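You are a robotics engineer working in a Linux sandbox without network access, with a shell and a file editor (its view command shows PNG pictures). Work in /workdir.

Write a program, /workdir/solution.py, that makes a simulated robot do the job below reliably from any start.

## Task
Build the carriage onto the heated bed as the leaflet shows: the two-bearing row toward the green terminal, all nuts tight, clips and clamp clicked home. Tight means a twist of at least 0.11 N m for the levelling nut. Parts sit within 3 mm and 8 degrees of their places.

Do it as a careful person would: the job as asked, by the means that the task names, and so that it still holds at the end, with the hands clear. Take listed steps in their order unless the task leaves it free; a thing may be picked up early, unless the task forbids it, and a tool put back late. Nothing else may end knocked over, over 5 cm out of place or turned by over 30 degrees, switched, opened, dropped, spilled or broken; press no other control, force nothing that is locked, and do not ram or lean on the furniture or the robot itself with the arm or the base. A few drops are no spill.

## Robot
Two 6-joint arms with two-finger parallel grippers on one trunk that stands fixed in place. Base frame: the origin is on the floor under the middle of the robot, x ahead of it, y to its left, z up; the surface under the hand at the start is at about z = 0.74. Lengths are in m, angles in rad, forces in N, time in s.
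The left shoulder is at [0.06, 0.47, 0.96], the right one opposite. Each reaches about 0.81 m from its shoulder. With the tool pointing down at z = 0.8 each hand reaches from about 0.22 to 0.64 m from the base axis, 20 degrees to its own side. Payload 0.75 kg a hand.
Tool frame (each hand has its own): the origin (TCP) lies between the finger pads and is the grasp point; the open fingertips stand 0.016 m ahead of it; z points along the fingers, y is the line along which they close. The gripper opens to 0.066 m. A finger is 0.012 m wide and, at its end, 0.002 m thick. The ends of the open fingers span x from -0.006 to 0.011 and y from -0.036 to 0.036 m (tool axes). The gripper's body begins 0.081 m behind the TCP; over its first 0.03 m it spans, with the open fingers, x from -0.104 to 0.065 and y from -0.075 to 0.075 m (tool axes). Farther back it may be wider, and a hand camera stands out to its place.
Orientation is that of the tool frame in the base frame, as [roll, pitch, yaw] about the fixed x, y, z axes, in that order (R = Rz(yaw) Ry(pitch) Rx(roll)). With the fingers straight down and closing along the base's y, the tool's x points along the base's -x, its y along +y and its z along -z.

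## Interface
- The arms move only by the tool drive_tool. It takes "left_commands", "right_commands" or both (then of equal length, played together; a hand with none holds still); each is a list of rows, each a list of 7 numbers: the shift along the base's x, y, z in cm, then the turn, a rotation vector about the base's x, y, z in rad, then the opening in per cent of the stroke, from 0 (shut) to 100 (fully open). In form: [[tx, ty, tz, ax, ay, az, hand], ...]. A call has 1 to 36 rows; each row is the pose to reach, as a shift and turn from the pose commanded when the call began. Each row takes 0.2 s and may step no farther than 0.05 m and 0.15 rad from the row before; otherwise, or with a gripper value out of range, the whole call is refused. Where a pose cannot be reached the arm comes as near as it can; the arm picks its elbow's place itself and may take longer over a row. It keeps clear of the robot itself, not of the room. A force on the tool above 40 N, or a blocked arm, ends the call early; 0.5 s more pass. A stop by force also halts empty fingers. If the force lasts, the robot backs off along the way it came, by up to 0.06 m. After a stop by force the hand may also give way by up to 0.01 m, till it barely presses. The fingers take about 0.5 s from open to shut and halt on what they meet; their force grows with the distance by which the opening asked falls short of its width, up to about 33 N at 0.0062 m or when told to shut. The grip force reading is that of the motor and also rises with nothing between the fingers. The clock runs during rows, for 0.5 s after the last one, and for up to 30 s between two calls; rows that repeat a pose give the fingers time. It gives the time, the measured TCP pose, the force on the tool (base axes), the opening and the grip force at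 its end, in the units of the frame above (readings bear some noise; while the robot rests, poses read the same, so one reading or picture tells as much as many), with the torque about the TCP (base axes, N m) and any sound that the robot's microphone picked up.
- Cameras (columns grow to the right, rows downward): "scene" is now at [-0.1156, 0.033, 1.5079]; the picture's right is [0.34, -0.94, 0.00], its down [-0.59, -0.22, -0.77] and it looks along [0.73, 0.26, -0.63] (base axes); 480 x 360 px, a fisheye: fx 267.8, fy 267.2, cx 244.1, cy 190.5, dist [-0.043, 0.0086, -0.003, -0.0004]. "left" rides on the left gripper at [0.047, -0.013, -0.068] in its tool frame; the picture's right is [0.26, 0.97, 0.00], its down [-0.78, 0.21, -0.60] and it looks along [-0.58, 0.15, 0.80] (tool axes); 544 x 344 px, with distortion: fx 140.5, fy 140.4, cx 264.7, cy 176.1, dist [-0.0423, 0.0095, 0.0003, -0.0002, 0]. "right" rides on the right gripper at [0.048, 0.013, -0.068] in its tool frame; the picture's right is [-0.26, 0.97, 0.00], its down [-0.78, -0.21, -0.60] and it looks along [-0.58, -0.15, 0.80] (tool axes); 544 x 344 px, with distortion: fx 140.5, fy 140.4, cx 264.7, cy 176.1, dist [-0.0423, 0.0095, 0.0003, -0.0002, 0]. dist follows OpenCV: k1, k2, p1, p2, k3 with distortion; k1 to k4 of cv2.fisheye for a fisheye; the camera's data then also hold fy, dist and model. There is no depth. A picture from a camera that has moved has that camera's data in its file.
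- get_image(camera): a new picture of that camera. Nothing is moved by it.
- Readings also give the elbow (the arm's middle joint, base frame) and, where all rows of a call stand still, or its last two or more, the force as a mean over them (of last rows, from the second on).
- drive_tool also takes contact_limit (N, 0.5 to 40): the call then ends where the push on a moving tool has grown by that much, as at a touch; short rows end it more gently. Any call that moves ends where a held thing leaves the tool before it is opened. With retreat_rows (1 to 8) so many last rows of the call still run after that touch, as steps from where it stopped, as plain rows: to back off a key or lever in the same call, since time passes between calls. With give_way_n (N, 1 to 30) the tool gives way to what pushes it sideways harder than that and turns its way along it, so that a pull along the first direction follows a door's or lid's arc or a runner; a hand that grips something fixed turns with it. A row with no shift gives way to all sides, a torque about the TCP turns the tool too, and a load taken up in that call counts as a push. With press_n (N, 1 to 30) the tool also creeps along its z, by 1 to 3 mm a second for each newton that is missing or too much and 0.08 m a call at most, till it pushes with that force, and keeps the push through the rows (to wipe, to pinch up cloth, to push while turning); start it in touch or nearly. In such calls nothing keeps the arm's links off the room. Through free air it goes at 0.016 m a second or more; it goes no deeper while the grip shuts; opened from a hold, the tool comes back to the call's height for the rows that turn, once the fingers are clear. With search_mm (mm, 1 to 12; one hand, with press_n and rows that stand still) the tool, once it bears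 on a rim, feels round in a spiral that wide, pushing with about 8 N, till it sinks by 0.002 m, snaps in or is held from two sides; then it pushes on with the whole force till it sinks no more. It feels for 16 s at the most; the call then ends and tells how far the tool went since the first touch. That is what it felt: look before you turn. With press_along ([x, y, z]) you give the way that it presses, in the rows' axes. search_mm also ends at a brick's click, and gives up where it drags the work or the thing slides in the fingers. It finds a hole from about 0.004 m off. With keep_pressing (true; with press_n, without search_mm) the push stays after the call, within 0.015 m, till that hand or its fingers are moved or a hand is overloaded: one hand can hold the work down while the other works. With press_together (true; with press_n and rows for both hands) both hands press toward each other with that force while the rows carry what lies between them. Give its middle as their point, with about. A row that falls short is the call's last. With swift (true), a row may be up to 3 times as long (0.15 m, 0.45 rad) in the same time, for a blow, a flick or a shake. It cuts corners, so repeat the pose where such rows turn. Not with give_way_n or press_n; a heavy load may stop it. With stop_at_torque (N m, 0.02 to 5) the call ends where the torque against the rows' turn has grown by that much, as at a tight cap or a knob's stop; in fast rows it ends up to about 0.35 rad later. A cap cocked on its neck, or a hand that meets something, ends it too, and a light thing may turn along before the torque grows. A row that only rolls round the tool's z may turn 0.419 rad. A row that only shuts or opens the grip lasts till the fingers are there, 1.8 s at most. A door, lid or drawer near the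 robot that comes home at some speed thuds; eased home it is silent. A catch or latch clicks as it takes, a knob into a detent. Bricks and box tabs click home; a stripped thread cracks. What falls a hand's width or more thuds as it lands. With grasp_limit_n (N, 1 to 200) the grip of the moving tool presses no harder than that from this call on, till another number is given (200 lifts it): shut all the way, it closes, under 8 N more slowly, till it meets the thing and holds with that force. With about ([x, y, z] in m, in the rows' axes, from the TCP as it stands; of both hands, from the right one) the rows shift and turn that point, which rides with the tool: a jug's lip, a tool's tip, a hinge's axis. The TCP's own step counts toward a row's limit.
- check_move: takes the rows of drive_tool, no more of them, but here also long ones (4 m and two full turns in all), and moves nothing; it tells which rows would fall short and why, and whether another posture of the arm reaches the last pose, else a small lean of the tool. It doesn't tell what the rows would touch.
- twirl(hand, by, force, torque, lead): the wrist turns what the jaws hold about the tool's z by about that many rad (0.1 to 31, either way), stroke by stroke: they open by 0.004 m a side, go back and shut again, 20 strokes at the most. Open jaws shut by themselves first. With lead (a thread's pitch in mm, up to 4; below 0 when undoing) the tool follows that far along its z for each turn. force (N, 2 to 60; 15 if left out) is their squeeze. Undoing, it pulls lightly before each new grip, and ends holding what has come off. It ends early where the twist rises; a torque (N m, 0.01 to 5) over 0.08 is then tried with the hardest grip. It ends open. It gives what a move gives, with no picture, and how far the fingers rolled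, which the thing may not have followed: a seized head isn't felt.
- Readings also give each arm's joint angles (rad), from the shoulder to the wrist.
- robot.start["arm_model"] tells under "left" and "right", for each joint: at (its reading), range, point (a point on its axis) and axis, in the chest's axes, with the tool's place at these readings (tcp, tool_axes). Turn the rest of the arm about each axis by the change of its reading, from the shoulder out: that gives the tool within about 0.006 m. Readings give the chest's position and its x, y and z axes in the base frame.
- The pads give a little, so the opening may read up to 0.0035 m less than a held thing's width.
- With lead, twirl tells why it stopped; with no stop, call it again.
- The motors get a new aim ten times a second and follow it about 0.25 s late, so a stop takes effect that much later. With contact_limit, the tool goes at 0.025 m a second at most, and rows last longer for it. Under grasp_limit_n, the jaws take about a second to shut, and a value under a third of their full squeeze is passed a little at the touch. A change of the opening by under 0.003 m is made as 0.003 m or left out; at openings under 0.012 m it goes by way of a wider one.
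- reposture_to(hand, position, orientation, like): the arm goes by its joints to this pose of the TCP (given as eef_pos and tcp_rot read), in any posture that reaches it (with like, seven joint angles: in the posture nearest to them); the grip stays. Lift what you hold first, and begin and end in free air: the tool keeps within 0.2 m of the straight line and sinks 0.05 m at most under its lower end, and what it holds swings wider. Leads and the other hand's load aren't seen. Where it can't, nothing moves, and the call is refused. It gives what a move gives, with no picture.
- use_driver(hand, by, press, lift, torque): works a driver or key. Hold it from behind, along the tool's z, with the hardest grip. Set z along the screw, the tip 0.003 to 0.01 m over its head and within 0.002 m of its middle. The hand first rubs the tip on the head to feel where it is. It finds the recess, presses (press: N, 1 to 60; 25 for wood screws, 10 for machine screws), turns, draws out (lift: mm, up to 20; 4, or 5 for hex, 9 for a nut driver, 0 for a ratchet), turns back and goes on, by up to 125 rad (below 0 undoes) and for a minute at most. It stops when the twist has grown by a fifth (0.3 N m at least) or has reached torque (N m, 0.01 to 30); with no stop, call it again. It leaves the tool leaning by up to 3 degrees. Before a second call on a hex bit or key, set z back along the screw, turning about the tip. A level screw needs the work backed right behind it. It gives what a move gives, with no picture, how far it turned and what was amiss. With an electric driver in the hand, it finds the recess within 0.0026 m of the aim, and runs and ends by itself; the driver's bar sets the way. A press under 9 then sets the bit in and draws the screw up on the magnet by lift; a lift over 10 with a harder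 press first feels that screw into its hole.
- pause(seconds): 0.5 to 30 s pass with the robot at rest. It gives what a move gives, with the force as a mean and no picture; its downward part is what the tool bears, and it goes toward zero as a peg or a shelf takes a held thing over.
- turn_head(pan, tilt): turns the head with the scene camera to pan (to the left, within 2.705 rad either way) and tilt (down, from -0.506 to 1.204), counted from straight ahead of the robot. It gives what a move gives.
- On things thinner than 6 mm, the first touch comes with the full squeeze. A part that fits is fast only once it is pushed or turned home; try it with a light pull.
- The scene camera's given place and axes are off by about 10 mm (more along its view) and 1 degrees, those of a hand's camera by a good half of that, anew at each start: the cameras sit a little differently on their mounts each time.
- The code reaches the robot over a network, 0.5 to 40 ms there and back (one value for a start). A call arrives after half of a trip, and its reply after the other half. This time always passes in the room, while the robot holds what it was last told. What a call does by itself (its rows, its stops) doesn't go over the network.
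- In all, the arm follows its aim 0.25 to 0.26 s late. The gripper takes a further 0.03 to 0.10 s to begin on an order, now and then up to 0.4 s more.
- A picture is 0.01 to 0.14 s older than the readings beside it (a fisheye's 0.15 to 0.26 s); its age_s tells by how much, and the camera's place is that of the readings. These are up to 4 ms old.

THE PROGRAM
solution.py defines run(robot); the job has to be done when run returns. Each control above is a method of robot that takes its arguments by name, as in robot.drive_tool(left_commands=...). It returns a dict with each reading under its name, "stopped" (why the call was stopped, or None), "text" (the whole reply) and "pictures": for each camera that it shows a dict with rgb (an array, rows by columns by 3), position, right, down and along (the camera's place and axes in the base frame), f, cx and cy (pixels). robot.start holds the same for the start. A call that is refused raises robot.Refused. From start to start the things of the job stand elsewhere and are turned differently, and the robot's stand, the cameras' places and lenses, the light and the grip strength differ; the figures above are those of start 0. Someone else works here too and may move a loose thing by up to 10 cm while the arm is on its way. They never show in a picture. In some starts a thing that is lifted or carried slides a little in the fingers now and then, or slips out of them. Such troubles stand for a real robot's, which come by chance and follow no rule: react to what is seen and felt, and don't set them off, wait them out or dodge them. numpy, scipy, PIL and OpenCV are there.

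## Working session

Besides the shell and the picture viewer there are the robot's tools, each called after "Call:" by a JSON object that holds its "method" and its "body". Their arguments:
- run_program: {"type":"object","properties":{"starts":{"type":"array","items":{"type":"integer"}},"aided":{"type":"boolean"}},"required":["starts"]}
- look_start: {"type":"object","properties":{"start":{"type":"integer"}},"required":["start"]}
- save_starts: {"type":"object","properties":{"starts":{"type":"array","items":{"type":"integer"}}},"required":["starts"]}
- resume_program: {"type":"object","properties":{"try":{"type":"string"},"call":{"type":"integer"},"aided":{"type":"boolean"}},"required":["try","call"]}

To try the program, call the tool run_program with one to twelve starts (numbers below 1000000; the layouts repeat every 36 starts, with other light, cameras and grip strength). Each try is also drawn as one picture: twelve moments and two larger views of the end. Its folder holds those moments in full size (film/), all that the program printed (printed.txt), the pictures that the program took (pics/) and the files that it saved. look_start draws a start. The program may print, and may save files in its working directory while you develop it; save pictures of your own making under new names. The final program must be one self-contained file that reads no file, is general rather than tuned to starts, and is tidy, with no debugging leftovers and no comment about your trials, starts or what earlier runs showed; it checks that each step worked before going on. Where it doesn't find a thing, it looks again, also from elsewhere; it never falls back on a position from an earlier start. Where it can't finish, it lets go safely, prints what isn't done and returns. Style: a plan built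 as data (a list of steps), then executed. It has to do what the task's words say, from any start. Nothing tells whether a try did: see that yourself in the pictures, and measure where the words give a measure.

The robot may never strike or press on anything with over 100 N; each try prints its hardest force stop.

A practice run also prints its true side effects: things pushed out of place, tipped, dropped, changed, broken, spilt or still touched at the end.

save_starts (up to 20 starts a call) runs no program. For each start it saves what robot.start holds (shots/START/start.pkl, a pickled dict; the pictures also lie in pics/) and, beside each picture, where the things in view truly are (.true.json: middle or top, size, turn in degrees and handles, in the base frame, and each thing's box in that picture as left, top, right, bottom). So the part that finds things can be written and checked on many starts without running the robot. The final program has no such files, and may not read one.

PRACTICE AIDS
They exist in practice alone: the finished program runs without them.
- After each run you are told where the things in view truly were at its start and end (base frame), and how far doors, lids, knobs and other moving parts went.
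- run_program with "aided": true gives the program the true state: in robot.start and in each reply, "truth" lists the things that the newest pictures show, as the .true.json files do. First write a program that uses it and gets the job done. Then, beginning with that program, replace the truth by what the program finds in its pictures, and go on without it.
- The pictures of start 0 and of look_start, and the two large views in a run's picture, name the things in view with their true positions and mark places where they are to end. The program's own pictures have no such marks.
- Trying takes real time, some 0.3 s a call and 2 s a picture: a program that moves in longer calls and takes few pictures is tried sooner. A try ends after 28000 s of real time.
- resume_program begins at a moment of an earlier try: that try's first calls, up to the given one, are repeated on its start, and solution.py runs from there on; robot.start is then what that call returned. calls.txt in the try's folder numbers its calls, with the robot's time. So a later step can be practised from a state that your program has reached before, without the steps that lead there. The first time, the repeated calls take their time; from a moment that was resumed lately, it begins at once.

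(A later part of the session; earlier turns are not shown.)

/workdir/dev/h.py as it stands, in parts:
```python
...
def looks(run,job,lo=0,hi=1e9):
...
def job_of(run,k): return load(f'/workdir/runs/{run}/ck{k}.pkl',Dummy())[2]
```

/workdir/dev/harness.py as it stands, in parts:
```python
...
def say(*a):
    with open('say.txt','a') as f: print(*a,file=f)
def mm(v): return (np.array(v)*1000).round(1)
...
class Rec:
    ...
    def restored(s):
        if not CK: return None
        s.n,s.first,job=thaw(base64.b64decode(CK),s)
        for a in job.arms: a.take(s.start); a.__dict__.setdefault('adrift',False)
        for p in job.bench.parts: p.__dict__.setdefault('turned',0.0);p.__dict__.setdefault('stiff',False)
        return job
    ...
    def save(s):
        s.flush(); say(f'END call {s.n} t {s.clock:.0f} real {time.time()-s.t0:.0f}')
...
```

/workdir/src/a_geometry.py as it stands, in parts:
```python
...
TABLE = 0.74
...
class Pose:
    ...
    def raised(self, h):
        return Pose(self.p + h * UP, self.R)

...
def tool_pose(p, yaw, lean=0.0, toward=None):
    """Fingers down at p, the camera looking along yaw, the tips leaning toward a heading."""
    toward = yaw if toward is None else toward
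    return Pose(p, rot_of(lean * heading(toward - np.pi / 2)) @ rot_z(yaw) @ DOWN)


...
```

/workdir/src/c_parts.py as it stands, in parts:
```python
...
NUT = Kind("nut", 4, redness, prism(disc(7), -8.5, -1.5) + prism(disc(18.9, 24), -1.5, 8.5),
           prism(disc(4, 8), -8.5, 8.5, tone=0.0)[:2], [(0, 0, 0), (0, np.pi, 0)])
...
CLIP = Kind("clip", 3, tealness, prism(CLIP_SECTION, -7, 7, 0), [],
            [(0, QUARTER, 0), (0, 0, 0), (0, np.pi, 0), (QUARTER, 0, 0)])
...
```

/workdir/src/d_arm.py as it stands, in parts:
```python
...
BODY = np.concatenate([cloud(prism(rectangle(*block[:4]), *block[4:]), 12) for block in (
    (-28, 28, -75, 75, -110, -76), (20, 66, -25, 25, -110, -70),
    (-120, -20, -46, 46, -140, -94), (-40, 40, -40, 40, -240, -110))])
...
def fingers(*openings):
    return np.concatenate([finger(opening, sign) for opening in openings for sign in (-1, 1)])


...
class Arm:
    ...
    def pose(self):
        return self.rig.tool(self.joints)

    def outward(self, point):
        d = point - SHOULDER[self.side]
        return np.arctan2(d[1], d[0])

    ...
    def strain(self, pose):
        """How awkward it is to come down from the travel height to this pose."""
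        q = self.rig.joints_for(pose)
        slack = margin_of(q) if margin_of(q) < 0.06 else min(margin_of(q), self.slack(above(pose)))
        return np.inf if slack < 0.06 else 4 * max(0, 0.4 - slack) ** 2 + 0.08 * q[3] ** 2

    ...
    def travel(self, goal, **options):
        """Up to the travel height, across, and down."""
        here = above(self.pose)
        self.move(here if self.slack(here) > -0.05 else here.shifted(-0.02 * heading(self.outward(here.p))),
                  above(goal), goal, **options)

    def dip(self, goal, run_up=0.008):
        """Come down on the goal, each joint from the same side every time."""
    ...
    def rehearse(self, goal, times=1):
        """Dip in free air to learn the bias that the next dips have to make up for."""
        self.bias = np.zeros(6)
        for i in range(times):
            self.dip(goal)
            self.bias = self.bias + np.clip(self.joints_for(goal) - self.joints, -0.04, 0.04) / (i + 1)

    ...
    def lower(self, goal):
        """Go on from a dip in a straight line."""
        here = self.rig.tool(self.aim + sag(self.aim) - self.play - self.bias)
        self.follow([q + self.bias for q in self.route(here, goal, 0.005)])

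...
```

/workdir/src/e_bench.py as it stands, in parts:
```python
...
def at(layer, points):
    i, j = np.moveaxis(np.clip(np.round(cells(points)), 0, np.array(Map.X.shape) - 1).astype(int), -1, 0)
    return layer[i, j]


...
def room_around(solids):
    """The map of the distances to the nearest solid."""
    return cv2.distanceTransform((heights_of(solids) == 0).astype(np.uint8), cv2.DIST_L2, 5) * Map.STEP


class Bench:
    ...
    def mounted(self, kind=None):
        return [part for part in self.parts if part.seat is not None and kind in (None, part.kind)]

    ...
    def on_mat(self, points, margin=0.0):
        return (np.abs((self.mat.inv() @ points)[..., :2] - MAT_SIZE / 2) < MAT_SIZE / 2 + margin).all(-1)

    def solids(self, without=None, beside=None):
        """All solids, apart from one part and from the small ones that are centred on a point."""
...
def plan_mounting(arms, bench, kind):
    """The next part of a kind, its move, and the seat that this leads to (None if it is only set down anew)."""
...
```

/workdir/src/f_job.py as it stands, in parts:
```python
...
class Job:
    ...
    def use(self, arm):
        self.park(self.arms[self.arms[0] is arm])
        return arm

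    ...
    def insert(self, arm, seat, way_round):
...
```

```bash
cd /workdir; cat src/f_job.py
```

```text
# ---------------------------------------------------------------- the work

# For the left arm, mirrored for the right: x, y, z, the camera's heading, the lean and its heading.
VIEWS = [(0.36, 0.3, 0.87, 0.8, 0, 0), (0.38, 0.2, 0.86, 0, 0, 0), (0.40, 0.2, 0.86, 0, -0.4, 0),
         (0.40, 0.15, 0.86, 1.5, 0.4, 1.5), (0.40, 0.15, 0.86, 1.5, 0.5, -1.5), (0.38, 0.05, 0.86, 1.3, 0, 0),
         (0.38, 0.05, 0.86, 0, 0, 0), (0.5, 0, 0.86, 0.6, 0.55, -0.8), (0.5, 0, 0.86, -0.8, 0.55, -0.8),
         (0.56, 0.05, 0.86, -2, 0.6, -0.7), (0.45, 0.2, 0.86, -3, 0, 0), (0.38, 0.2, 0.86, -1.5, 0, 0)]
NUT_OPENING, NUT_STROKE = 0.056, 2.85
NUT_FREE_TURN = 34.3                                         # rad that a nut runs at least before it bears
NUT_SNUG, NUT_TIGHT = 0.19, 0.27                             # N m as read, the wrist's own friction included
GRID = np.dstack([Map.XY, 0 * Map.X + TABLE])


class Search:
    """Chooses where to try a part next, from where it has come down in vain."""

    SPOTS = np.array([[x, y, 0] for x, y in product(np.arange(-12, 13) * 0.0004, repeat=2)])

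    def __init__(self):
        self.odds, self.slips = np.exp(-0.5 * (norm(self.SPOTS) / 0.0013) ** 2), [np.zeros(3)]

    def aim(self):
        return self.SPOTS[np.argmax(self.odds)] - np.mean(self.slips, 0)

    def missed(self, aimed, reached):
        reached = reached * [1, 1, 0]
        self.odds *= 1 - 0.9 * np.exp(-0.5 * (norm(self.SPOTS - reached) / 0.0008) ** 2)
        self.slips.append(np.clip(reached - aimed, -0.003, 0.003))


class Job:
    def __init__(self, robot):
        self.robot, self.bench = robot, None
        self.arms = [Arm(robot, side) for side in ("right", "left")]

    # ------------------------------------------------------------ looking

    def park(self, arm):
        rest = tool_pose((0.25, 0.38 * arm.sign, 0.99), 0)
        if arm.adrift or norm(arm.pose.p - rest.p) > 0.03:
            arm.travel(rest)
            arm.anchor()

    def use(self, arm):
        self.park(self.arms[self.arms[0] is arm])
        return arm

    def look(self, arm):
        return arm.look(self.bench.mat)

    def tour(self, arm, mat):
        """Pictures of the arm's half of the table."""
        low, high = mat.p[1] + 0.03, mat.p[1] + MAT_SIZE[1] - 0.03
        poses = [tool_pose((x, np.clip(arm.sign * y, low, high), z), arm.sign * yaw, lean, arm.sign * toward)
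                 for x, y, z, yaw, lean, toward in VIEWS]
        for x, inset, yaw in ((0.3, 0.15, -0.2), (0.31, 0.03, 0), (0.18, 0.03, 0.3), (0.05, 0.03, 0)):
            point = mat @ [x, MAT_SIZE[1] / 2 + arm.sign * (MAT_SIZE[1] / 2 - inset), 0.125]
            leaning = (tool_pose(point, arm.sign * yaw, lean, arm.outward(point)) for lean in (0, 0.2, 0.4, 0.6))
            poses += [pose for pose in leaning if arm.slack(pose) > 0.2][:1]
        self.use(arm).opening, shots = STROKE, []
        for pose in poses:
            arm.travel(pose, rest=1)
            shots.append(arm.look(mat))
        self.park(arm)
        return shots

    def get_ready(self):
        """Find the mat, gauge the arms on its lines and take stock."""
        for arm in self.arms:
            self.park(arm)
        for pan, tilt in ((0, 0.9), (0.3, 0.8), (-0.3, 0.8)):
            self.robot.turn_head(pan=pan, tilt=tilt)
            mat = find_mat(Shot(self.robot.get_image(camera="scene")["pictures"]["scene"]))
            if mat:
                break
        else:
            raise Trouble("the mat is not in sight")
        shots = {arm.side: self.tour(arm, mat) for arm in self.arms}
        mat, share = calibrate([arm.rig for arm in self.arms], shots, mat)
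        say("mat", mat.p, mat.yaw, share)  #D
        if share < 0.6:
            raise Trouble("the arms could not be gauged on the mat")
        self.bench = Bench(mat)
        self.robot.keep("survey", shots)  #D
        self.take_stock(sum(shots.values(), []))

    def find_board(self, board, shots, last, tops):
        """A board's pose: where it was last, or else wherever it shows."""
        if last:
            pose, share = board.fit(shots, last, leeway(0.005, 0, 0, 0.05))
            say("board again", board.name, mm(pose.p - last.p), round(share, 2))  #D
            if share > 0.45:
                return pose
        for top in tops:
            guess, match = board.locate(Map.mosaic(shots, top)[0], self.bench.on_mat(GRID, 0.02))
            if guess:
                pose, share = board.fit(shots, flat(*guess.p[:2], guess.yaw, top), leeway(0.01, 0, 0, 0.1))
                say("board", board.name, mm(pose.p), np.degrees(pose.yaw).round(1), round(match, 2), round(share, 2))  #D
                if share > 0.3:
                    return pose
        raise Trouble(f"the {board.name} is not in sight")

    def take_stock(self, shots):
        """Find the bed, the plate, the rack and all loose parts."""
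        bench = self.bench
        if bench.mounted(PLATE):
            bench.shift_base(PLATE, self.find_board(PLATE, shots, bench.plate.pose, [bench.plate.pose.p[2]]))
        else:
            bed = self.find_board(BED, shots, bench.bed, [BED.top])
            bench.bed = bench.bed or bed
            bench.shift_base(BED, bed)
            bench.plate = Part(PLATE, self.find_board(PLATE, shots, bench.plate and bench.plate.pose, [PLATE.top]))
            bench.rest = bench.rest or bench.plate.pose
        bench.rack = self.find_board(RACK, shots, bench.rack, [RACK.top])
        bench.parts = bench.mounted() + ([] if bench.mounted(PLATE) else [bench.plate])
        mosaic = Map.mosaic(shots, TABLE + 0.01)[0]
        beyond = bench.on_mat(GRID - bench.mat.R[:, 0] * 0.08, 0.045) & (blurred(woodiness(mosaic), 10) > 0.3)
        region = bench.on_mat(GRID + bench.mat.R[:, 0] * 0.04, 0.045) | beyond
        for kind in KINDS:
            wanted = kind.count - len(bench.mounted(kind))
            known = [(part.pose.p, part.kind.radius + 0.005) for part in bench.parts if part.kind in KINDS]
            found = []
            if kind is BEARING:
                found = [kind.fit(clearest(shots, pose.p, 0.015, 4), pose, leeway(0.002, 0, 0, 0))
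                         for pose in (bench.rack @ seat for seat in RACK_SEATS)]
                found = sorted(found, key=lambda t: -t[1])
            else:
                for rests in (kind.rests[:1], kind.rests):
                    if wanted and sum(fit > 0.9 for _, fit in found) < wanted:
                        found = find_parts(kind, shots, mosaic, region, known, rests)
            say("stock", kind.name, wanted, [(round(f, 2), *mm(p.p)[:2], self.robot.off(kind, p.p)) for p, f in found])  #D
            bench.parts += [Part(kind, pose) for pose, _ in found[:wanted]]

    def inspect(self, part):
        """Tell the clamp's socket from its slot by close looks at both."""
        relief, shots = Relief(self.bench.mat, self.bench.solids()), []
        along = np.arctan2(part.pose.R[1, 2], part.pose.R[0, 2])
        for yaw in (along, along + np.pi):
            poses = [tool_pose(part.pose.p + 0.03 * UP, yaw + aside, lean) @ Pose(-TIP)
                     for aside in (0, 0.5, -0.5) for lean in (0.7, 0.5, 0.25, 0, -0.3, -0.6)]
            cost, arm, pose = min(((arm.strain(pose) + relief.crowding(pose, fingers(0.05)) + 0.05 * (i % 6) + 0.2 * (i > 5), arm, pose)
                                   for arm in self.arms for i, pose in enumerate(poses)), key=lambda option: option[0])
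            if cost < np.inf:
                self.use(arm).opening = 0.05
                arm.travel(pose, rest=1)
                shots.append(self.look(arm))
        ways = [part.pose, part.pose @ Pose(R=rot_y(np.pi))]
        fits = [[CLAMP.fit([shot], pose, sliding(CLAMP, pose))[1] for shot in shots] for pose in ways]
        say("inspect", np.round(fits, 4).tolist(), [self.robot.askew(CLAMP, pose) for pose in ways])  #D
        if np.max(fits, initial=0) < 0.8:
            raise Trouble("the clamp is no longer where it was")
        part.pose, part.inspected = ways[np.argmin(np.log(1.001 - np.array(fits)).sum(1))], True

    def check_hold(self, arm):
        """See where the part sits in the fingers."""
        kind, tool = arm.load.kind, arm.pose
        motions = np.array([np.r_[0.003 * np.cross(tool.R[:, 1], UP), 0, 0, 0], np.r_[0.002 * tool.R[:, 1], 0, 0, 0],
                            np.r_[0.0012 * UP, 0, 0, 0]])
        motions = leeway(0.002, 0.001, 0.02, 0.02) if kind is PLATE else motions
        pose, fit = kind.fit([self.look(arm)], tool @ arm.hold, motions)
        say(f"  [{self.robot.n}] hold", kind.name, round(fit, 2), mm(pose.p - (tool @ arm.hold).p), "w", arm.width, self.robot.off(kind, pose.p))  #D
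        if arm.width < 0.002 or fit < 0.4 and kind is not BEARING:
            raise Trouble(f"the {kind.name} is not in the fingers as it should be")
        if kind is not BEARING:
            arm.hold = tool.inv() @ pose

    def check_base(self, arm, board):
        """See where the bed or the mounted plate is, rolling the hand round until enough of its edges show."""
        bench, shots, start = self.bench, [], arm.joints
        last = bench.bed if board is BED else bench.plate.pose
        covers = [part.pose @ part.kind.points for part in bench.mounted() if part.kind is not PLATE]
        covers += [bench.plate.pose @ points for points in PLATE_SLABS if board is BED and bench.mounted(PLATE)]
        for roll in (0, 1.2, 2.4):
            if roll:
                arm.follow([start - np.sign(start[5]) * roll * ROLL], rest=1)
            shots.append(self.look(arm))
            for points in covers + ([arm.pose @ arm.hold @ arm.load.kind.points] if arm.load else []):
                shots[-1].hide(points)
            if board.shown(shots, last).min() >= 8 and board.shown(shots, last).sum() >= 22:
                break
        if roll:
            arm.follow([start])
        pose, share = board.fit(shots, last, leeway(0.003, 0, 0, 0.02), (6, 4, 3, 2))
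        if share < 0.55:
            pose, share = max((pose, share), board.fit(shots, last, leeway(0.01, 0, 0, 0.1), (16, 9, 5, 3, 2)),
                              key=lambda fit: fit[1])
        say(f"  [{self.robot.n}] base", board.name, roll, board.shown(shots, last), round(share, 2), mm(pose.p - last.p), np.degrees(wrap(pose.yaw - last.yaw)).round(2), self.robot.off(board, pose.p))  #D
        if share < 0.35:
            raise Trouble(f"the {board.name} is no longer where it was")
        if board is BED:
            bench.bed = pose
        else:
            bench.plate.pose = pose

    # ------------------------------------------------------------ taking and setting down

    def take(self, part, move):
        arm, kind, hold = self.use(move.arm), part.kind, move.pick.inv() @ part.pose
        say(f"[{self.robot.n}] take", kind.name, arm.side, mm(part.pose.p), round(move.cost, 2), "leans", lean_of(move.pick), lean_of(move.place))  #D
        arm.opening = move.grasp.opening
        arm.travel(move.pick.raised(0.06))
        arm.rehearse(move.pick.raised(0.045))
        shot = self.look(arm)
        pose, fit = kind.fit([shot], part.pose, leeway(0.004, 0, 0, 0.03) if kind is PLATE else sliding(kind, part.pose))
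        say(f"  [{self.robot.n}] hover", round(fit, 2), mm(pose.p - part.pose.p), self.robot.off(kind, pose.p))  #D
        if kind is BEARING and norm(self.bench.rack.p - part.pose.p) < 0.05:
            rack, fit = RACK.fit([shot], self.bench.rack, leeway(0.003, 0, 0, 0.03), (6, 4, 3, 2))
            pose = min((rack @ seat for seat in RACK_SEATS), key=lambda seat: norm(seat.p - part.pose.p))
            say("    rack", round(fit, 2), mm(pose.p - part.pose.p), self.robot.off(kind, pose.p))  #D
        if fit < (0.4 if kind in (PLATE, BEARING) else 0.8):
            raise Trouble(f"a {kind.name} is no longer where it was")
        part.pose, goal = pose, pose @ hold.inv()
        if not arm.come_down(goal, 0.024, 0.002):
            raise Trouble(f"the fingers did not get down beside a {kind.name}")
        if abs(arm.grip(0, FITTINGS[kind].force) - move.grasp.width) > 0.004:
            show(arm, goal, "bad grip")  #D
            raise Trouble(f"the grip on a {kind.name} failed")
        x, _, z = arm.pose.inv() @ pose.p
        arm.load, arm.hold = part, Pose((x, hold.p[1], z), hold.R)
        arm.move(arm.pose.raised(0.02), above(arm.pose), step=0.015)

    def let_go(self, arm):
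        arm.grip(min(STROKE, arm.width + NARROW))
        arm.load = None
        arm.follow(arm.route(arm.pose, arm.pose.raised(0.012), 0.006)
                   + arm.route(arm.pose.raised(0.012), arm.pose.raised(0.045), 0.02), rest=1)

    def set_down(self, arm, pose):
        part, goal = arm.load, pose @ arm.hold.inv()
        arm.travel(goal.raised(0.03))
        arm.rehearse(goal.raised(0.012))
        arm.dip(goal, 0.008)
        show(arm, goal, "set down")  #D
        part.pose, part.moves = pose.shifted((arm.pose.p - goal.p) * [1, 1, 0]), part.moves + 1
        self.let_go(arm)

    def shift(self, part, move):
        """Take a part and set it down elsewhere."""
        if move.arm is None:
            raise Trouble(f"no way was found to move a {part.kind.name}")
        pose = move.place @ move.pick.inv() @ part.pose
        self.take(part, move)
        self.set_down(move.arm, pose)

    # ------------------------------------------------------------ the bed

    def draw_bed(self):
        """Clear a way and draw the bed to where its nuts can be turned from above."""
        bench = self.bench
        for _ in range(3):
            if screw_reach(bench.bed).max() < UPRIGHT_REACH + 0.003:
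                return
            haul, planned = plan_haul(self.arms, bench), bench.bed
            say("haul", mm(haul.path[-1].p), np.degrees(haul.path[-1].yaw).round(), [lean_of(g[0]) for g in haul.grips])  #D
            for part in in_the_way(bench, haul.path):
                picks = ways_to_take(self.arms, bench, part)
                self.shift(part, plan_set_down(self.arms, bench, part, picks, keep_free=reserved(haul.path)))
            self.lead_bed(haul, planned)
        raise Trouble("the bed did not come within reach")

    def lead_bed(self, haul, planned):
        starts = []
        for arm, tools in zip(self.arms, haul.grips):
            arm.opening = 0.02
            arm.travel(above(tools[0]).shifted([0, 0.09 * arm.sign, 0.02]))
        for arm, tools in zip(self.arms, haul.grips):
            arm.move(above(tools[0]), rest=1)
            self.check_base(arm, BED)
            starts.append(self.bench.bed @ planned.inv() @ tools[0])
            arm.rehearse(starts[-1].raised(0.03))
            if not arm.come_down(starts[-1], 0.018, 0.003):
                raise Trouble("the fingers did not get down beside a screw of the bed")
        for arm in self.arms:
            if not 0.0015 < arm.grip(0, 15) < 0.008:
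                raise Trouble("the grip on a screw of the bed failed")
        paths = {arm: [arm.joints_for(a.toward(b, share)) + arm.bias for a, b in zip([start] + tools[1:], tools[1:]) for share in (0.5, 1)]
                 for arm, start, tools in zip(self.arms, starts, haul.grips)}
        for _ in range(2):
            aims = {arm: arm.aims(paths[arm]) for arm in self.arms}
            count = max(map(len, aims.values()))
            drive(self.robot, {arm: rows + rows[-1:] * (count - len(rows)) for arm, rows in aims.items()})
            for arm, tools in zip(self.arms, haul.grips): show(arm, tools[-1], "hauled")  #D
            paths = {arm: [paths[arm][-1] + arm.joints_for(tools[-1]) - arm.joints] for arm, tools in zip(self.arms, haul.grips)}
        for arm in self.arms:
            arm.relax()
            arm.grip(0.016)
        self.bench.shift_base(BED, haul.path[-1])
        shots = []
        for arm in self.arms:
            arm.move(above(arm.pose), rest=1)
            shots.append(self.look(arm))
        self.bench.shift_base(BED, self.find_board(BED, shots, self.bench.bed, [BED.top]))
        for arm in self.arms:
            arm.move(arm.pose.shifted([0, 0.09 * arm.sign, 0.02]))

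    # ------------------------------------------------------------ mounting

    def mount(self, kind, count):
        """Go on until that many parts of a kind are mounted."""
        bench = self.bench
        for _ in range(8):
            if len(bench.mounted(kind)) >= count:
                return
            for part in bench.loose(kind) if kind is CLAMP else []:
                if not part.inspected:
                    self.inspect(part)
            part, move, seat = plan_mounting(self.arms, bench, kind)
            if seat is None:
                self.shift(part, move)
                continue
            way_round = bench.seat(kind, seat).inv() @ move.place @ move.pick.inv() @ part.pose
            if kind is PLATE:
                self.use(move.arm).travel(above(move.place), rest=1)
                self.check_base(move.arm, BED)
            self.take(part, move)
            self.insert(move.arm, seat, way_round)
        raise Trouble(f"no {kind.name} came to lie so that it could be mounted")

    def insert(self, arm, seat, way_round):
        bench, part = self.bench, arm.load
        kind, fitting = part.kind, FITTINGS[part.kind]

        def tool(height):
            return (bench.seat(kind, seat) @ way_round).raised(height) @ arm.hold.inv()

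        def height():
            return (arm.pose @ arm.hold).p[2] - bench.seat(kind, seat).p[2]

        arm.travel(above(tool(fitting.rim + 0.03)), rest=1, step=0.02 if kind is PLATE else 0.03)
        if kind is not PLATE:
            self.check_base(arm, fitting.base)
        self.check_hold(arm)
        arm.rehearse(tool(fitting.rim + 0.008), 2)
        arm.sounds, unloaded, search = "", arm.force[2], Search()
        for _ in range(24):
            offset = search.aim()
            arm.dip(tool(fitting.rim - 0.006).shifted(offset), 0.010)
            search.missed(offset, arm.pose.p - tool(0).p)
            say(f"  [{self.robot.n}] tap", mm(offset)[:2], "h", mm(height()), "xy", mm(arm.pose.p - tool(0).p)[:2], "F", (arm.force[2] - unloaded).round(1), self.robot.gap(kind, seat))  #D
            if height() < fitting.rim - 0.003:
                if fitting.rim > 0.006:
                    arm.lower(tool(-0.001).shifted(offset))
                    say(f"  [{self.robot.n}] low h", mm(height()), "F", (arm.force[2] - unloaded).round(1), self.robot.gap(kind, seat))  #D
                if height() < 0.0035 and (not fitting.clicks or self.press_home(arm, unloaded)):
                    break
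                arm.move(tool(fitting.rim + 0.008), step=0.006)
        else:
            raise Trouble(f"a {kind.name} did not go onto its seat")
        self.let_go(arm)
        part.pose, part.seat = bench.seat(kind, seat), seat
        self.check_seated(part, [self.look(arm)])

    def press_home(self, arm, unloaded):
        """Press harder step by step until the part clicks; gives whether it did."""
        for _ in range(10):
            if arm.sounds or arm.force[2] - unloaded > 28:
                break
            arm.press(4)
            say(f"  [{self.robot.n}] press F", (arm.force[2] - unloaded).round(1), mm(arm.pose.p), arm.sounds)  #D
        arm.relax()
        return max(map(arm.sounds.rfind, ("snap", "click"))) > arm.sounds.rfind("pop")

    def check_seated(self, part, shots):
        kind = part.kind
        pose, fit = kind.fit(shots, part.pose, leeway(0.003, 0.001, 0, 0.02) if kind is PLATE else leeway(0.004, 0, 0, 0))
        say(f"  [{self.robot.n}] seated", kind.name, round(fit, 2), mm(pose.p - part.pose.p), self.robot.gap(kind, part.seat))  #D
        if kind is not BEARING and (fit < 0.4 or norm(pose.p - part.pose.p) > 0.004):
            part.seat = None
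            raise Trouble(f"a {kind.name} does not sit on its seat")
        if kind is PLATE:
            part.pose = pose

    # ------------------------------------------------------------ tightening

    def tighten(self, seat):
        """Turn a nut down stroke by stroke, until the twist at the wrist shows that it is tight."""
        bench = self.bench
        nut = next(part for part in bench.mounted(NUT) if part.seat == seat)
        if nut.tight:
            return
        arm = self.use(min(self.arms, key=lambda arm: norm((nut.pose.p - SHOULDER[arm.side])[:2])))

        def tool():
            point = bench.seat(NUT, seat).p + 0.011 * UP
            for lean in (0, 0.025, 0.05, 0.075):
                pose = tool_pose(point, arm.outward(point), lean)
                if arm.slack(pose.raised(0.05)) > 0.06:
                    return arm.rig.tool(arm.joints_for(pose) * (1 - ROLL) - NUT_STROKE * ROLL)
            raise Trouble("a nut is out of reach")

        arm.opening = NUT_OPENING
        arm.travel(tool().raised(0.045), rest=1)
        self.check_base(arm, BED)
        bench.reseat()
        arm.rehearse(tool().raised(0.026))
        for stroke in range(12):
            pose, fit = NUT.fit([self.look(arm)], nut.pose, sliding(NUT, nut.pose))
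            if fit < 0.7:
                raise Trouble("a nut is no longer where it was")
            bench.shift_base(BED, bench.bed.shifted(pose.p - nut.pose.p))
            if norm(arm.pose.p - tool().p) > 0.004:
                if not arm.come_down(tool(), 0.018, 0.0022):
                    raise Trouble("the fingers did not get down beside a nut")
                arm.relax(0.3)
            show(arm, tool(), f"stroke {stroke} fit {fit:.2f}")  #D
            if abs(arm.grip(0) - 0.038) > 0.003:
                raise Trouble("the grip on a nut failed")
            self.turn_nut(arm, nut)
            bench.reseat()
            if nut.tight:
                return self.let_go(arm)
            arm.grip(NUT_OPENING)
            arm.roll(-NUT_STROKE)
        raise Trouble("a nut did not come tight")

    def turn_nut(self, arm, nut):
        """One stroke: in one go while the nut surely runs free, else in steps that end once it is tight."""
        twists = [0.0]
        while arm.aim[5] < NUT_STROKE - 0.01 and not nut.tight:
            step = 0.15 if twists[-1] > NUT_SNUG else 0.4 if nut.stiff else max(0.4, NUT_FREE_TURN - nut.turned)
            angle = min(NUT_STROKE, arm.aim[5] + step)
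            nut.turned, nut.stiff = nut.turned + angle - arm.aim[5], True
            arm.roll(angle, **({"stop_at_torque": 0.25} if step > 1 else {}))
            nut.stiff = step < 1 or arm.twist > NUT_SNUG
            say(f"  [{self.robot.n}] turned {nut.turned:.1f} twist {arm.twist:.2f}", arm.width, self.robot.gap(NUT, nut.seat), self.robot.near("bed", np.zeros(3))["yaw"] if self.robot.truth else "")  #D
            if arm.width < 0.034:
                raise Trouble("a nut slipped from the fingers")
            twists.append(arm.twist)
            nut.tight = len(twists) > 2 and (min(twists[-2:]) > NUT_TIGHT or min(twists[-7:]) > NUT_SNUG)

    # ------------------------------------------------------------ finishing, and starting afresh after trouble

    def finish(self):
        """Look the carriage over and take the hands away."""
        bench, shots = self.bench, []
        for arm in self.arms:
            self.use(arm).opening = STROKE
            outward = arm.outward(bench.bed.p)
            for aside in (-0.7, 0.7):
                arm.travel(tool_pose(bench.bed.p - 0.04 * heading(outward) + 0.08 * UP, outward + aside, 0.3, outward), rest=1)
                shots.append(self.look(arm))
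            self.park(arm)
        for part in bench.mounted():
            if part.kind is not SPACER:
                self.check_seated(part, shots)

    def clear_hands(self):
        """Set down what is held, open the fingers and take the arms away."""
        for arm in self.arms:
            arm.relax()
            if arm.load and arm.width < 0.002:
                arm.load = None
            if arm.opening == 0 and not arm.load:
                self.let_go(arm)
            arm.move(above(arm.pose), step=0.015)
        for arm in self.arms:
            arm.adrift = True
            self.park(arm)
        for arm in self.arms:
            if arm.load:
                self.put_back(arm)
                self.park(arm)

    def put_back(self, arm):
        part = arm.load
        self.set_down(arm, part.pose)

    def recover(self):
        self.clear_hands()
        if self.bench:
            self.take_stock([shot for arm in self.arms for shot in self.tour(arm, self.bench.mat)])


PLAN = [("look over the table", Job.get_ready),
        ("draw the bed within reach", Job.draw_bed),
        *[(f"put on spacer {n}", Job.mount, SPACER, n) for n in (1, 2, 3, 4)],
        ("put on the plate", Job.mount, PLATE, 1),
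        *[(f"put on nut {n}", Job.mount, NUT, n) for n in (1, 2, 3, 4)],
        *[(f"tighten nut {seat + 1}", Job.tighten, seat) for seat in (0, 2, 1, 3)],
        *[(f"lay in bearing {n}", Job.mount, BEARING, n) for n in (1, 2, 3)],
        *[(f"click home clip {n}", Job.mount, CLIP, n) for n in (1, 2, 3)],
        ("click home the belt clamp", Job.mount, CLAMP, 1),
        ("check the carriage", Job.finish)]
ATTEMPTS = 4


def run(robot):
    robot = Rec(robot)  #D
    job = robot.restored() or Job(robot)  #D
    #F job = Job(robot)
    for number, (title, action, *details) in enumerate(PLAN):
        if number < robot.first: continue  #D
        robot.checkpoint(job, number, title)  #D
        if number >= robot.last: return robot.save()  #D
        for attempt in range(ATTEMPTS):
            try:
                if attempt:
                    job.recover()
                action(job, *details)
                break
            except (Trouble, robot.Refused) as trouble:
                print(f"{title}: {trouble}")
                say(f"TROUBLE [{robot.n}] {title}: {trouble}")  #D
                if robot.strict: return robot.save()  #D
        else:
            try:
                job.clear_hands()
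            except (Trouble, robot.Refused) as trouble:
                print(f"the hands could not be taken away: {trouble}")
            print("Not done:", "; ".join(step[0] for step in PLAN[number:]))
            return robot.save()  #D
            #F return
    print("The carriage is built.")
    robot.save()  #D
```

```bash
cd /workdir; cat build.py dev/harness.py dev/lg dev/h.py; ls dev runs | tr '\n' ' '
```

```text
import sys,glob,base64,re
# build.py final | build.py [ck=file] [last=N] [strict=1]
src='\n\n\n'.join(open(f).read().strip('\n') for f in sorted(glob.glob('/workdir/src/*.py')))+'\n'
if sys.argv[1:]==['final']:
    src=re.sub(r'#F ','',''.join(l for l in src.splitlines(True) if not l.rstrip().endswith('#D')))
else:
    o=dict(a.split('=') for a in sys.argv[1:]);ck=o.pop('ck',None);extra=o.pop('x',None)
    src+='\n\nOPT=%r\nCK=%r\n'%({k:int(v) for k,v in o.items()},base64.b64encode(open(ck,'rb').read()) if ck else None)+open('/workdir/dev/harness.py').read()
    if extra: src+=open(extra).read()
open('/workdir/solution.py','w').write(src)
compile(src,'solution.py','exec')
# ---- development harness
import pickle, time, os, io, base64, traceback
np.set_printoptions(precision=4, suppress=True, linewidth=200, legacy='1.25')
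def say(*a):
    with open('say.txt','a') as f: print(*a,file=f)
def mm(v): return (np.array(v)*1000).round(1)
def lean_of(T): return round(float(np.arccos(min(1,-T.R[2,2]))*np.sign(-T.R[2,0])),2)
def show(arm,goal,tag=''):
    P=arm.pose; say(f'  [{arm.robot.n}] {tag} {arm.side[0]} miss',mm(goal.p-P.p),np.degrees(norm(vector_of(goal.R@P.R.T))).round(1),'F',arm.force,'w',arm.width)
def _make(name): return object.__new__(globals()[name])
def _tuple(name,v): return globals()[name](*v)
SINGLE=['SPACER','NUT','BEARING','CLIP','CLAMP','BED','PLATE','RACK']
CLASSES=['Pose','Arm','Job','Bench','Part','Calibration','Shot']
def freeze(o):
    class P(pickle.Pickler):
        def persistent_id(s,x):
            if type(x).__name__=='Rec': return 'robot'
            for n in SINGLE+CLASSES+['_make']:
                if x is globals()[n]: return n
        def reducer_override(s,x):
            if type(x).__name__ in CLASSES:
                d=dict(x.__dict__)
                if type(x).__name__=='Shot':
                    d['rgb']=x.rgb.astype(np.float16);d.pop('ridges',None)
                return _make,(type(x).__name__,),d
            return NotImplemented
    b=io.BytesIO();P(b).dump(o);return b.getvalue()
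def thaw(b,robot=None):
    class U(pickle.Unpickler):
        def persistent_load(s,n): return robot if n=='robot' else globals()[n]
    return U(io.BytesIO(b)).load()
NAMES={'spacer':'spacer','nut':'nut','bearing':'linear bearing','clip':'clip','clamp':'clamp','bed':'bed','plate':'plate','rack':'zzz'}
REC=[]
class Rec:
    def __init__(s, robot):
        REC.append(s)
        s.r=robot; s.start=robot.start; s.Refused=robot.Refused; s.log=[]; s.n=0; s.truth=robot.start.get('truth') or []; s.t0=time.time()
        s.first=0; s.last=OPT.get('last',99); s.strict=OPT.get('strict',0); s.job=None; s.clock=0
    def __getattr__(s, name):
        if name.startswith('__'): raise AttributeError(name)
        def call(**kw):
            r=getattr(s.r,name)(**kw); s.n+=1
            if r.get('truth'): s.truth=r['truth']
            s.clock=r.get('clock',s.clock)
            if name=='get_image' and s.job and s.job.bench and kw['camera']!='scene':
                arm=[a for a in s.job.arms if a.side==kw['camera']][0]
                s.log.append((s.n,kw['camera'],arm.joints,arm.width,r['pictures'][kw['camera']],r.get('truth')))
            return r
        return call
    def restored(s):
        if not CK: return None
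        s.n,s.first,job=thaw(base64.b64decode(CK),s)
        for a in job.arms: a.take(s.start); a.__dict__.setdefault('adrift',False)
        for p in job.bench.parts: p.__dict__.setdefault('turned',0.0);p.__dict__.setdefault('stiff',False)
        return job
    def checkpoint(s,job,number,title):
        s.job=job; open(f'ck{number}.pkl','wb').write(freeze((s.n,number,job))); say(f'== {number} {title} call {s.n} t {s.clock:.0f} real {time.time()-s.t0:.0f}'); s.flush()
    def keep(s,name,o): open(name+'.pkl','wb').write(freeze(o))
    def flush(s):
        with open('looks.pkl','ab') as f:
            for l in s.log: pickle.dump(l,f)
        s.log=[]
    def save(s):
        s.flush(); say(f'END call {s.n} t {s.clock:.0f} real {time.time()-s.t0:.0f}')
    def near(s,name,p):
        t=[t for t in s.truth if t['name'].endswith(NAMES[name])]
        return min(t,key=lambda t:norm(np.array(t['centre'])-p)) if t else None
    def off(s,kind,p):
        t=s.near(kind.name,p)
        return '' if not t else 'T'+str(((np.array(t['centre'])-p)*1000).round().astype(int))+(f"t{t['tilt']}" if t['tilt'] else '')
    def askew(s,kind,pose):
        t=s.near(kind.name,pose.p)
        return None if not t else round(float(np.degrees(wrap(np.arctan2(-pose.R[1,2],-pose.R[0,2])-np.radians(t['yaw']+90)))))
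    def gap(s,kind,seat):
        b=s.near('bed',np.zeros(3))
        if not b: return ''
        f=FITTINGS[kind];S=flat(*b['centre'][:2],np.radians(b['yaw']),BED.top+(0.022 if f.base is PLATE else 0))@f.seats[seat]
        t=s.near(kind.name,S.p)
        return '' if not t else 'G'+str(((np.array(t['centre'])-S.p)*1000).round().astype(int))+f" t{t['tilt']} y{t['yaw']:.0f}"

_run=run
def run(robot):
    try: _run(robot)
    except Exception:
        say(traceback.format_exc()); print('CRASH',traceback.format_exc().splitlines()[-1])
        if REC: REC[-1].save()
#!/bin/bash
# lg run lo hi : log lines with call numbers in range
awk -v lo=$2 -v hi=$3 '{ if (match($0,/\[[0-9]+\]/)) n=substr($0,RSTART+1,RLENGTH-2)+0; if (n>=lo && n<=hi) print }' /workdir/runs/$1/say.txt | grep -v "^stock\|^board" | sed 's/  */ /g; s/\[ /[/g; s/ \]/]/g; s/; the commanded pose.*//' | cut -c1-${4:-150}
"""load sources + harness for offline work"""
import sys,os;sys.path.insert(0,'/workdir/dev')
import m
G=m.__dict__;G['OPT']={};G['CK']=None;exec(open('/workdir/dev/harness.py').read(),G)
G['say']=print
globals().update({k:v for k,v in G.items() if not k.startswith('__')})
sys.path.insert(0,'/workdir');import tl,json
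def load(f,robot=None):
    o=thaw(open(f,'rb').read(),robot)
    return o
def survey(run):
    S=load(f'/workdir/runs/{run}/survey.pkl')
    for s in S:
        for sh in S[s]: sh.rgb=sh.rgb.astype(np.float32)
    return S
class Dummy(Rec):
    def __init__(s,truth=()): s.truth=list(truth);s.n=0
def looks(run,job,lo=0,hi=1e9):
    out={}
    with open(f'/workdir/runs/{run}/looks.pkl','rb') as f:
        while 1:
            try: n,side,q,w,pic,truth=pickle.load(f)
            except EOFError: break
            if not lo<=n<=hi: continue
            arm=[a for a in job.arms if a.side==side][0]
            sh=Shot(pic,arm.rig.camera(q),q);sh.tool=arm.rig.tool(q);sh.side=side;sh.truth=truth;sh.width=w
            for sg in(-1,1): sh.hide(sh.tool@finger(w,sg))
            sh.balance(job.bench.mat);out[n]=sh
    return out
def job_of(run,k): return load(f'/workdir/runs/{run}/ck{k}.pkl',Dummy())[2]
dev: ba005.pkl base.py cache.py cam.py ck.py dry.py e1.py e10.py e11.py e12.py e13.py e14.py e15.py e16.py e17.py e2.py e3.py e4.py e5.py e6.py e7.py e8.py e9.py fake.py gridba.py h.py harness.py kfit.py lay2.py lg m.py mont.py ortho.py poses.pkl t_30.py t_b.py t_b2.py t_b3.py t_base.py t_c.py t_c13.py t_cal.py t_cm.py t_k2.py t_k3.py t_m.py t_mos.py t_p.py t_plan.py t_q.py t_q2.py t_q3.py t_q4.py t_s.py t_s2.py t_stock.py t_sync.py t_v.py vis.py x.py x1.py x2.py x3.py x4.py  runs: 002_start1 004_start0 005_start0 006_start11 006_start7 007_start7 008_start7 009_start7 010_start7 011_start0 011_start7 012_start0 013_start7 014_start0 014_start1 014_start10 014_start13 014_start20 014_start7 015_start7 016_start0 016_start7 017_start7 018_start7 019_start7 020_start7 021_start7 022_start7 023_start7 024_start7 025_start7 026_start7 027_start7 028_start7 029_start7 030_start7 031_start0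 031_start1 031_start10 031_start11 031_start13 031_start7 032_start0 032_start1 032_start10 032_start11 032_start13 032_start7 033_start0 033_start10 033_start13 033_start2 033_start3 033_start4 033_start5 033_start7 034_start4 035_start4 036_start4 037_start4 038_start4 039_start0 039_start1 039_start10 039_start13 039_start2 039_start3 039_start30 039_start5 039_start6 039_start7 040_start0 
```

```bash
cd /workdir; grep -n "^== 1[89]\|^== 2[0-9]" runs/039_start6/say.txt; awk '/^== 18/,0' runs/039_start6/say.txt | grep -v "^stock\|^board" | sed 's/  */ /g; s/\[ /[/g; s/ \]/]/g; s/; the commanded pose.*//' | cut -c1-140 | awk '!/tap/ || (++n%8==1)' | head -60; cat dev/x4.py | head -40
```

```text
301:== 18 click home clip 1 call 637 t 996 real 1699
== 18 click home clip 1 call 637 t 996 real 1699
[639] take clip left [429.3 7.9 747.] 0.72 leans 0.72 -0.85
 [642] hover 0.98 [0.9 1.4 0.] T[2 -1 0]t90
 [643] down l miss [-1.6 -0.1 -0.5] 0.5 F [-9.2 7.3 4.] w 0.0445
 joint route left [-0.6628 0.9409 0.9844 -0.7354 1.2212 1.6797] [-0.995 0.912 1.1096 -0.82 0.7354 -1.7457]
 [653] base plate 2.4 [18. 21.] 0.61 [-0.7 0.2 0.] 0.08 T[3 -4 5]
 [654] hold clip 0.99 [0.1 0.1 -0.4] w 0.0285 T[1 -1 0]t6
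 [657] tap [0. 0.] h 9.5 xy [-23. -13.] F 7.1 G[-25 -7 11] t15 y73
 [665] tap [2.7 2.7] h 9.0 xy [-22.7 -13.3] F 4.7 G[-24 -7 10] t18 y73
 [673] tap [2.8 2.8] h 8.9 xy [-22.1 -13.4] F 4.9 G[-25 -8 10] t18 y73
TROUBLE [680] click home clip 1: a clip did not go onto its seat
 [691] set down l miss [-0.7 1.3 -1.9] 0.4 F [-11.2 9.1 4.8] w 0.0285
[763] take clip left [429.9 6.2 747.] 0.7 leans 0.72 -0.85
 [766] hover 0.98 [0.3 0.2 0.] T[2 -1 0]t90
 [767] down l miss [-0.1 0.4 0.5] 0.1 F [-11. 8.5 4.2] w 0.0435
 joint route left [-0.6692 0.9545 0.9554 -0.728 1.227 1.6671] [-1.0308 1.0284 0.8753 -0.5304 0.9319 -1.8251]
 [777] base plate 2.4 [10. 20.] 0.45 [-3.2 7.3 0.] 0.41 T[7 -12 5]
 [778] hold clip 0.99 [0.2 0.5 -0.4] w 0.0285 T[1 -1 0]t17
 [781] tap [0. 0.] h -14.7 xy [-30.9 -5.9] F 12.2 G[-37 9 -15] t18 y56
 [782] low h -5.7 F -15.2 G[-34 -2 -5] t1 y80
 [783] press F -10.0 [314. -119.9 782.7] 
 [784] press F -7.1 [314.1 -119.5 782.7] 
 [785] press F -3.8 [314.1 -119.1 782.5] 
 [786] press F 1.9 [314.1 -119.1 782.5] 
 [787] press F 5.8 [314.1 -119.1 782.4] 
 [788] press F 9.4 [314.1 -119.1 782.3] 
 [789] press F 16.2 [314. -118.8 782.] 
 [790] press F 20.0 [314. -118.8 782.] 
 [791] press F 23.4 [314. -118.7 781.9] 
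 ! 792 stopped in row 2 (left hand): the force on the tool passed its limit at 42 N (the readings are from after the stop)
TROUBLE [792] click home clip 1: stopped in row 2 (left hand): the force on the tool passed its limit at 42 N (the readings are from after t
 [802] set down l miss [-3.2 1.4 -3.1] 0.7 F [-2.3 1.5 3.2] w 0.0285
[874] take clip left [431.9 4.2 747.] 0.76 leans 0.72 -0.85
 [877] hover 0.98 [0.1 0.4 0.] T[2 -2 0]t90
 [878] down l miss [-0.9 0.3 -0.8] 0.2 F [-8.2 6.4 4.3] w 0.0435
TROUBLE [880] click home clip 1: a pose is out of reach
 [891] set down l miss [-0. 0.5 -1.7] 0.1 F [-10.8 7.7 5.2] w 0.0285
[963] take clip right [360.8 -259.6 747.] 0.61 leans 0.85 -0.72
 [966] hover 0.97 [0.3 -0.4 0.] T[1 -1 0]t90
 [967] down r miss [-2. -2.2 -11.9] 1.6 F [-15.4 -9.6 20.2] w 0.043
TROUBLE [967] click home clip 1: the fingers did not get down beside a clip
END call 975 t 1523 real 2441

def _run(robot):
    job=Job(robot);rng=np.random.default_rng(0);out=[];t0=time.time()
    for a in job.arms: job.park(a)
    while len(out)<700:
        arm=job.arms[len(out)%2]
        p=np.array([rng.uniform(0.26,0.5),-arm.sign*rng.uniform(-0.15,0.25),rng.uniform(0.755,0.84)])
        lean=rng.uniform(0,0.87);toward=arm.outward(p)+rng.normal(0,0.6);yaw=toward+rng.choice([0,np.pi])
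        T=tool_pose(p,yaw,lean,toward)
        if arm.slack(T)<0.06: continue
        q=arm.joints_for(T);arm.opening=0.04
        aims=[arm.aim+(q-arm.aim)*s for s in (0.33,0.66,1)]
        r=robot.check_move(**{arm.side+'_commands':arm.rows(aims)})
        if len(out)<6: say({k:v for k,v in r.items()})
        out.append((arm.side,q,r['text']))
    pickle.dump(out,open('cm.pkl','wb'));say(time.time()-t0)
```

```bash
cd /workdir; ls runs/039_start6 runs/039_start6/film; sed -n 1,12p runs/039_start6/calls.txt | cut -c1-200; cat dev/dry.py; cat dev/fake.py | head -50
```

```text
runs/039_start6:
calls.txt
ck0.pkl
ck1.pkl
ck10.pkl
ck11.pkl
ck12.pkl
ck13.pkl
ck14.pkl
ck15.pkl
ck16.pkl
ck17.pkl
ck18.pkl
ck2.pkl
ck3.pkl
ck4.pkl
ck5.pkl
ck6.pkl
ck7.pkl
ck8.pkl
ck9.pkl
film
film.png
looks.pkl
pics
printed.txt
say.txt
solution.py
survey.pkl

runs/039_start6/film:
00_0s.png
01_34s.png
02_89s.png
03_158s.png
04_248s.png
05_344s.png
06_537s.png
07_738s.png
08_911s.png
09_1063s.png
10_1310s.png
11_1523s.png
1 1.3 s drive_tool
2 2.1 s reposture_to
3 5.0 s drive_tool
4 5.7 s reposture_to
5 6.9 s turn_head
6 6.9 s get_image
7 9.3 s drive_tool
8 9.3 s get_image
9 11.6 s drive_tool
10 11.6 s get_image
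11 13.2 s drive_tool
12 13.2 s get_image
"""kinematic dry run with perfect vision: catches programming errors and routes"""
import sys,os;sys.path.insert(0,'/workdir/dev')
from t_plan import *
import m
G=m.__dict__;G['OPT']={};G['CK']=None;exec(open('/workdir/dev/harness.py').read(),G)
class Fake:
    Refused=KeyError
    def __init__(s,st):
        s.start=pickle.load(open(f'/workdir/shots/{st}/start.pkl','rb'));s.rep=dict(s.start);s.rows=0
    def drive_tool(s,**kw):
        r=dict(s.rep,stopped=None,text='')
        for a in s.job.arms:
            rows=kw.get(a.side+'_commands')
            if not rows: continue
            assert 1<=len(rows)<=36;prev=np.zeros(7);s.rows+=len(rows)+2.5;P0=forward(a.side,a.aim)
            for row in np.array(rows):
                assert norm(row[:3]-prev[:3])<=5,row
                v=vector_of(rot_of(row[3:6])@rot_of(prev[3:6]).T);P=Pose(P0.p+row[:3]/100,rot_of(row[3:6])@P0.R)
                assert norm(v)<=0.15 or (norm(v)<0.419 and norm(np.cross(v,P.R[:,2]))<1e-3),v
                prev=row;q=inverse(a.side,P);assert q is not None and (q>JOINT_LOW-0.03).all() and (q<JOINT_HIGH+0.03).all(),q
                for b in s.job.arms:
                    if b is not a and len(kw)<2 or b is not a and 'grasp_limit_n' in kw: s.gap=min(s.gap,gap_between(P,b.pose) if norm(P.p-b.pose.p)<0.35 else 1)
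            q=q+sag(q)-a.play;T=forward(a.side,q);r[a.side+'_eef_pos']=T.p;r[a.side+'_tcp_rot']=Rotation.from_matrix(T.R).as_euler('xyz')
            r[a.side+'_width']=max(row[6]/100*0.066,s.w);r['heard']='snap' if a.load else ''
            r[a.side+'_ft_torque']=[0,0,0.1+0.3*(s.job.bench is not None and any(p.turned>38 and not p.tight for p in s.job.bench.parts))]
        s.rep=r;return r
    def reposture_to(s,**k): return s.rep
    def turn_head(s,**k): return s.rep
    def get_image(s,camera): return s.start
for st in map(int,sys.argv[1:]):
    os.chdir('/workdir');arms,b=world(st);os.chdir('/tmp');open('say.txt','w');f=Fake(st);f.w=0.004;f.k=0;f.gap=1
    G['calibrate']=lambda *a:(b.mat,1);Kind.fit=Board.fit=lambda s,shots,pose,*a:(pose,0.99)
    def stock(s,shots): s.bench=b
    Job.take_stock=stock;Shot.balance=lambda *a:1;Shot.hide=lambda *a:1
    if not hasattr(Job,'i0'): Job.i0=Job.__init__;Job.t0=Job.take
    def init(s,r): Job.i0(s,r);f.job=s
    def take(s,p,mv):
        f.w=mv.grasp.width;Job.t0(s,p,mv)
    def lead(s,*a): f.w=0.004;Job.l0(s,*a)
    if not hasattr(Job,'l0'): Job.l0=Job.lead_bed;Job.g0=Job.tighten
    Job.__init__=init;Job.take=take;Job.lead_bed=lead;Job.tighten=lambda s,k:(setattr(f,'w',0.038),Job.g0(s,k));G['Rec'].keep=lambda *a:0;G['Rec'].flush=lambda *a:0;G['OPT']['strict']=1
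    print(st,end=' ');run(f);print('   sim s',round(f.rows*0.2),'joint routes',open('say.txt').read().count('joint route'),'gap',round(f.gap,3),flush=True)
import sys,pickle,numpy as np
sys.path.insert(0,'/workdir')
import solution,os
os.chdir('/tmp')
class F:
    start=pickle.load(open(f'/workdir/shots/{sys.argv[1] if len(sys.argv)>1 else 0}/start.pkl','rb'))
    def __getattr__(s,n): return lambda **k: s.start
solution.print=lambda *a:None
solution.run(F())
print('ok')
```

```bash
cd /workdir; cat > /tmp/a.py <<'E'
import sys;sys.path.insert(0,'/workdir/dev')
from h import *
job=job_of('039_start6',18);b=job.bench
L=looks('039_start6',job,640,800)
print(list(L), mm(b.plate.pose.p), np.degrees(b.plate.pose.yaw), mm(b.rack.p), mm(b.rest.p))
part,move,seat=plan_mounting(job.arms,b,CLIP)
T=move.place;print(mm(T.p),T.R[:,2],T.R[:,0],'wrist',mm(T.p-0.2*T.R[:,2]))
B=T@BODY;i=B[:,2].argmin();print(mm(B[i]),mm(B[:,0].min()))
print([mm(p.pose.p) for p in b.mounted(NUT)])
import cv2
ims=[L[k].raw for k in L if k in (642,654,778,766)]
cv2.imwrite('/tmp/m.png',np.vstack([np.hstack(ims[:2]),np.hstack(ims[2:4])])[...,::-1])
E
python3 /tmp/a.py
```

```text
[642, 648, 650, 652, 654, 697, 699, 701, 703, 705, 707, 709, 711, 713, 715, 717, 719, 721, 723, 725, 727, 731, 733, 735, 737, 739, 741, 743, 745, 747, 749, 751, 753, 755, 757, 759, 761, 766, 772, 774, 776, 778] [ 370.9 -126.9  765. ] -97.43019433271301 [ 435.9 -317.   744.5] [563.9  92.8 757.2]
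[ 344.3 -109.8  788.3] [-0.0929 -0.7127 -0.6594] [-0.0815 -0.6251  0.7518] wrist [362.9  32.7 920.2]
[406.2  26.3 760.1] 278.4
[array([ 303.6, -185.6,  774.7]), array([ 435.5, -204.3,  774.6]), array([322. , -53. , 774.7]), array([453.9, -71.7, 774.7])]
```

View /workdir/runs/039_start6/film/09_1063s.png

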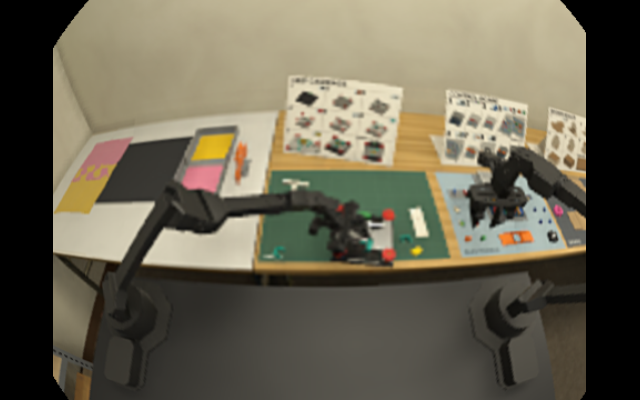

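```bash
cd /workdir; grep "^== [0-3] " runs/039_start6/say.txt; cat > dev/x5.py <<'E'

def _run(robot):
    robot=Rec(robot);job=robot.restored();robot.job=job;b=job.bench
    arm=job.use(job.arms[1]);arm.opening=0.04
    room=room_around(b.solids());shape=np.r_[BODY,fingers(0.04)]
    for lean,dirn in [(0,0),(0.75,180),(0.85,180),(0.95,180),(1.1,180),(0.8,0),(0.9,0),(1.0,0),(1.1,0),(0.9,90),(0.9,-90),(0.85,150),(0.85,-150),(0.9,30),(0.9,-30),(0.9,60),(0.9,-60)]:
        best=None
        for x,y,aside in product(np.arange(0.3,0.6,0.03),np.arange(-0.05,0.35,0.03),(0,0.4,-0.4)):
            p=np.array([x,y,0.78]);tw=arm.outward(p)+aside
            T=tool_pose(p,tw+np.radians(dirn),lean,tw);T=T.raised(TABLE-(T@shape)[:,2].min())
            P=T@shape;low=P[P[:,2]<0.80]
            if at(room,low).min()<0.015 or not b.on_mat(low,0.0).all() or (T.p-0.2*T.R[:,2])[0]<0.25: continue
            c=arm.strain(T)
            if c<np.inf and (best is None or c<best[0]): best=(c,T)
        if best is None: say(lean,dirn,'none');continue
        T=best[1];arm.travel(T.raised(0.05));arm.rehearse(T.raised(0.03));out=[]
        arm.dip(T.raised(0.026))
        f0=arm.force[2]
        for h in np.arange(0.022,-0.012,-0.004):
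            arm.lower(T.raised(h));P=arm.pose@shape;i=P[:,2].argmin()
            out.append(f'{1000*(P[i,2]-TABLE):.0f}/{1000*(P[i,2]-TABLE-h):.0f}')
            if P[i,2]-TABLE-h>0.007 or arm.force[2]-f0>12: break
        say(lean,dirn,'pt',mm(shape[i]).astype(int),'h/lag',' '.join(out),'F',round(arm.force[2]-f0))
        arm.move(arm.pose.raised(0.04))
    robot.save()
E
python3 build.py ck=runs/039_start6/ck1.pkl x=dev/x5.py
```

```text
== 0 look over the table call 0 t 0 real 0
== 1 draw the bed within reach call 74 t 97 real 167
== 2 put on spacer 1 call 146 t 237 real 342
== 3 put on spacer 2 call 164 t 264 real 381
```

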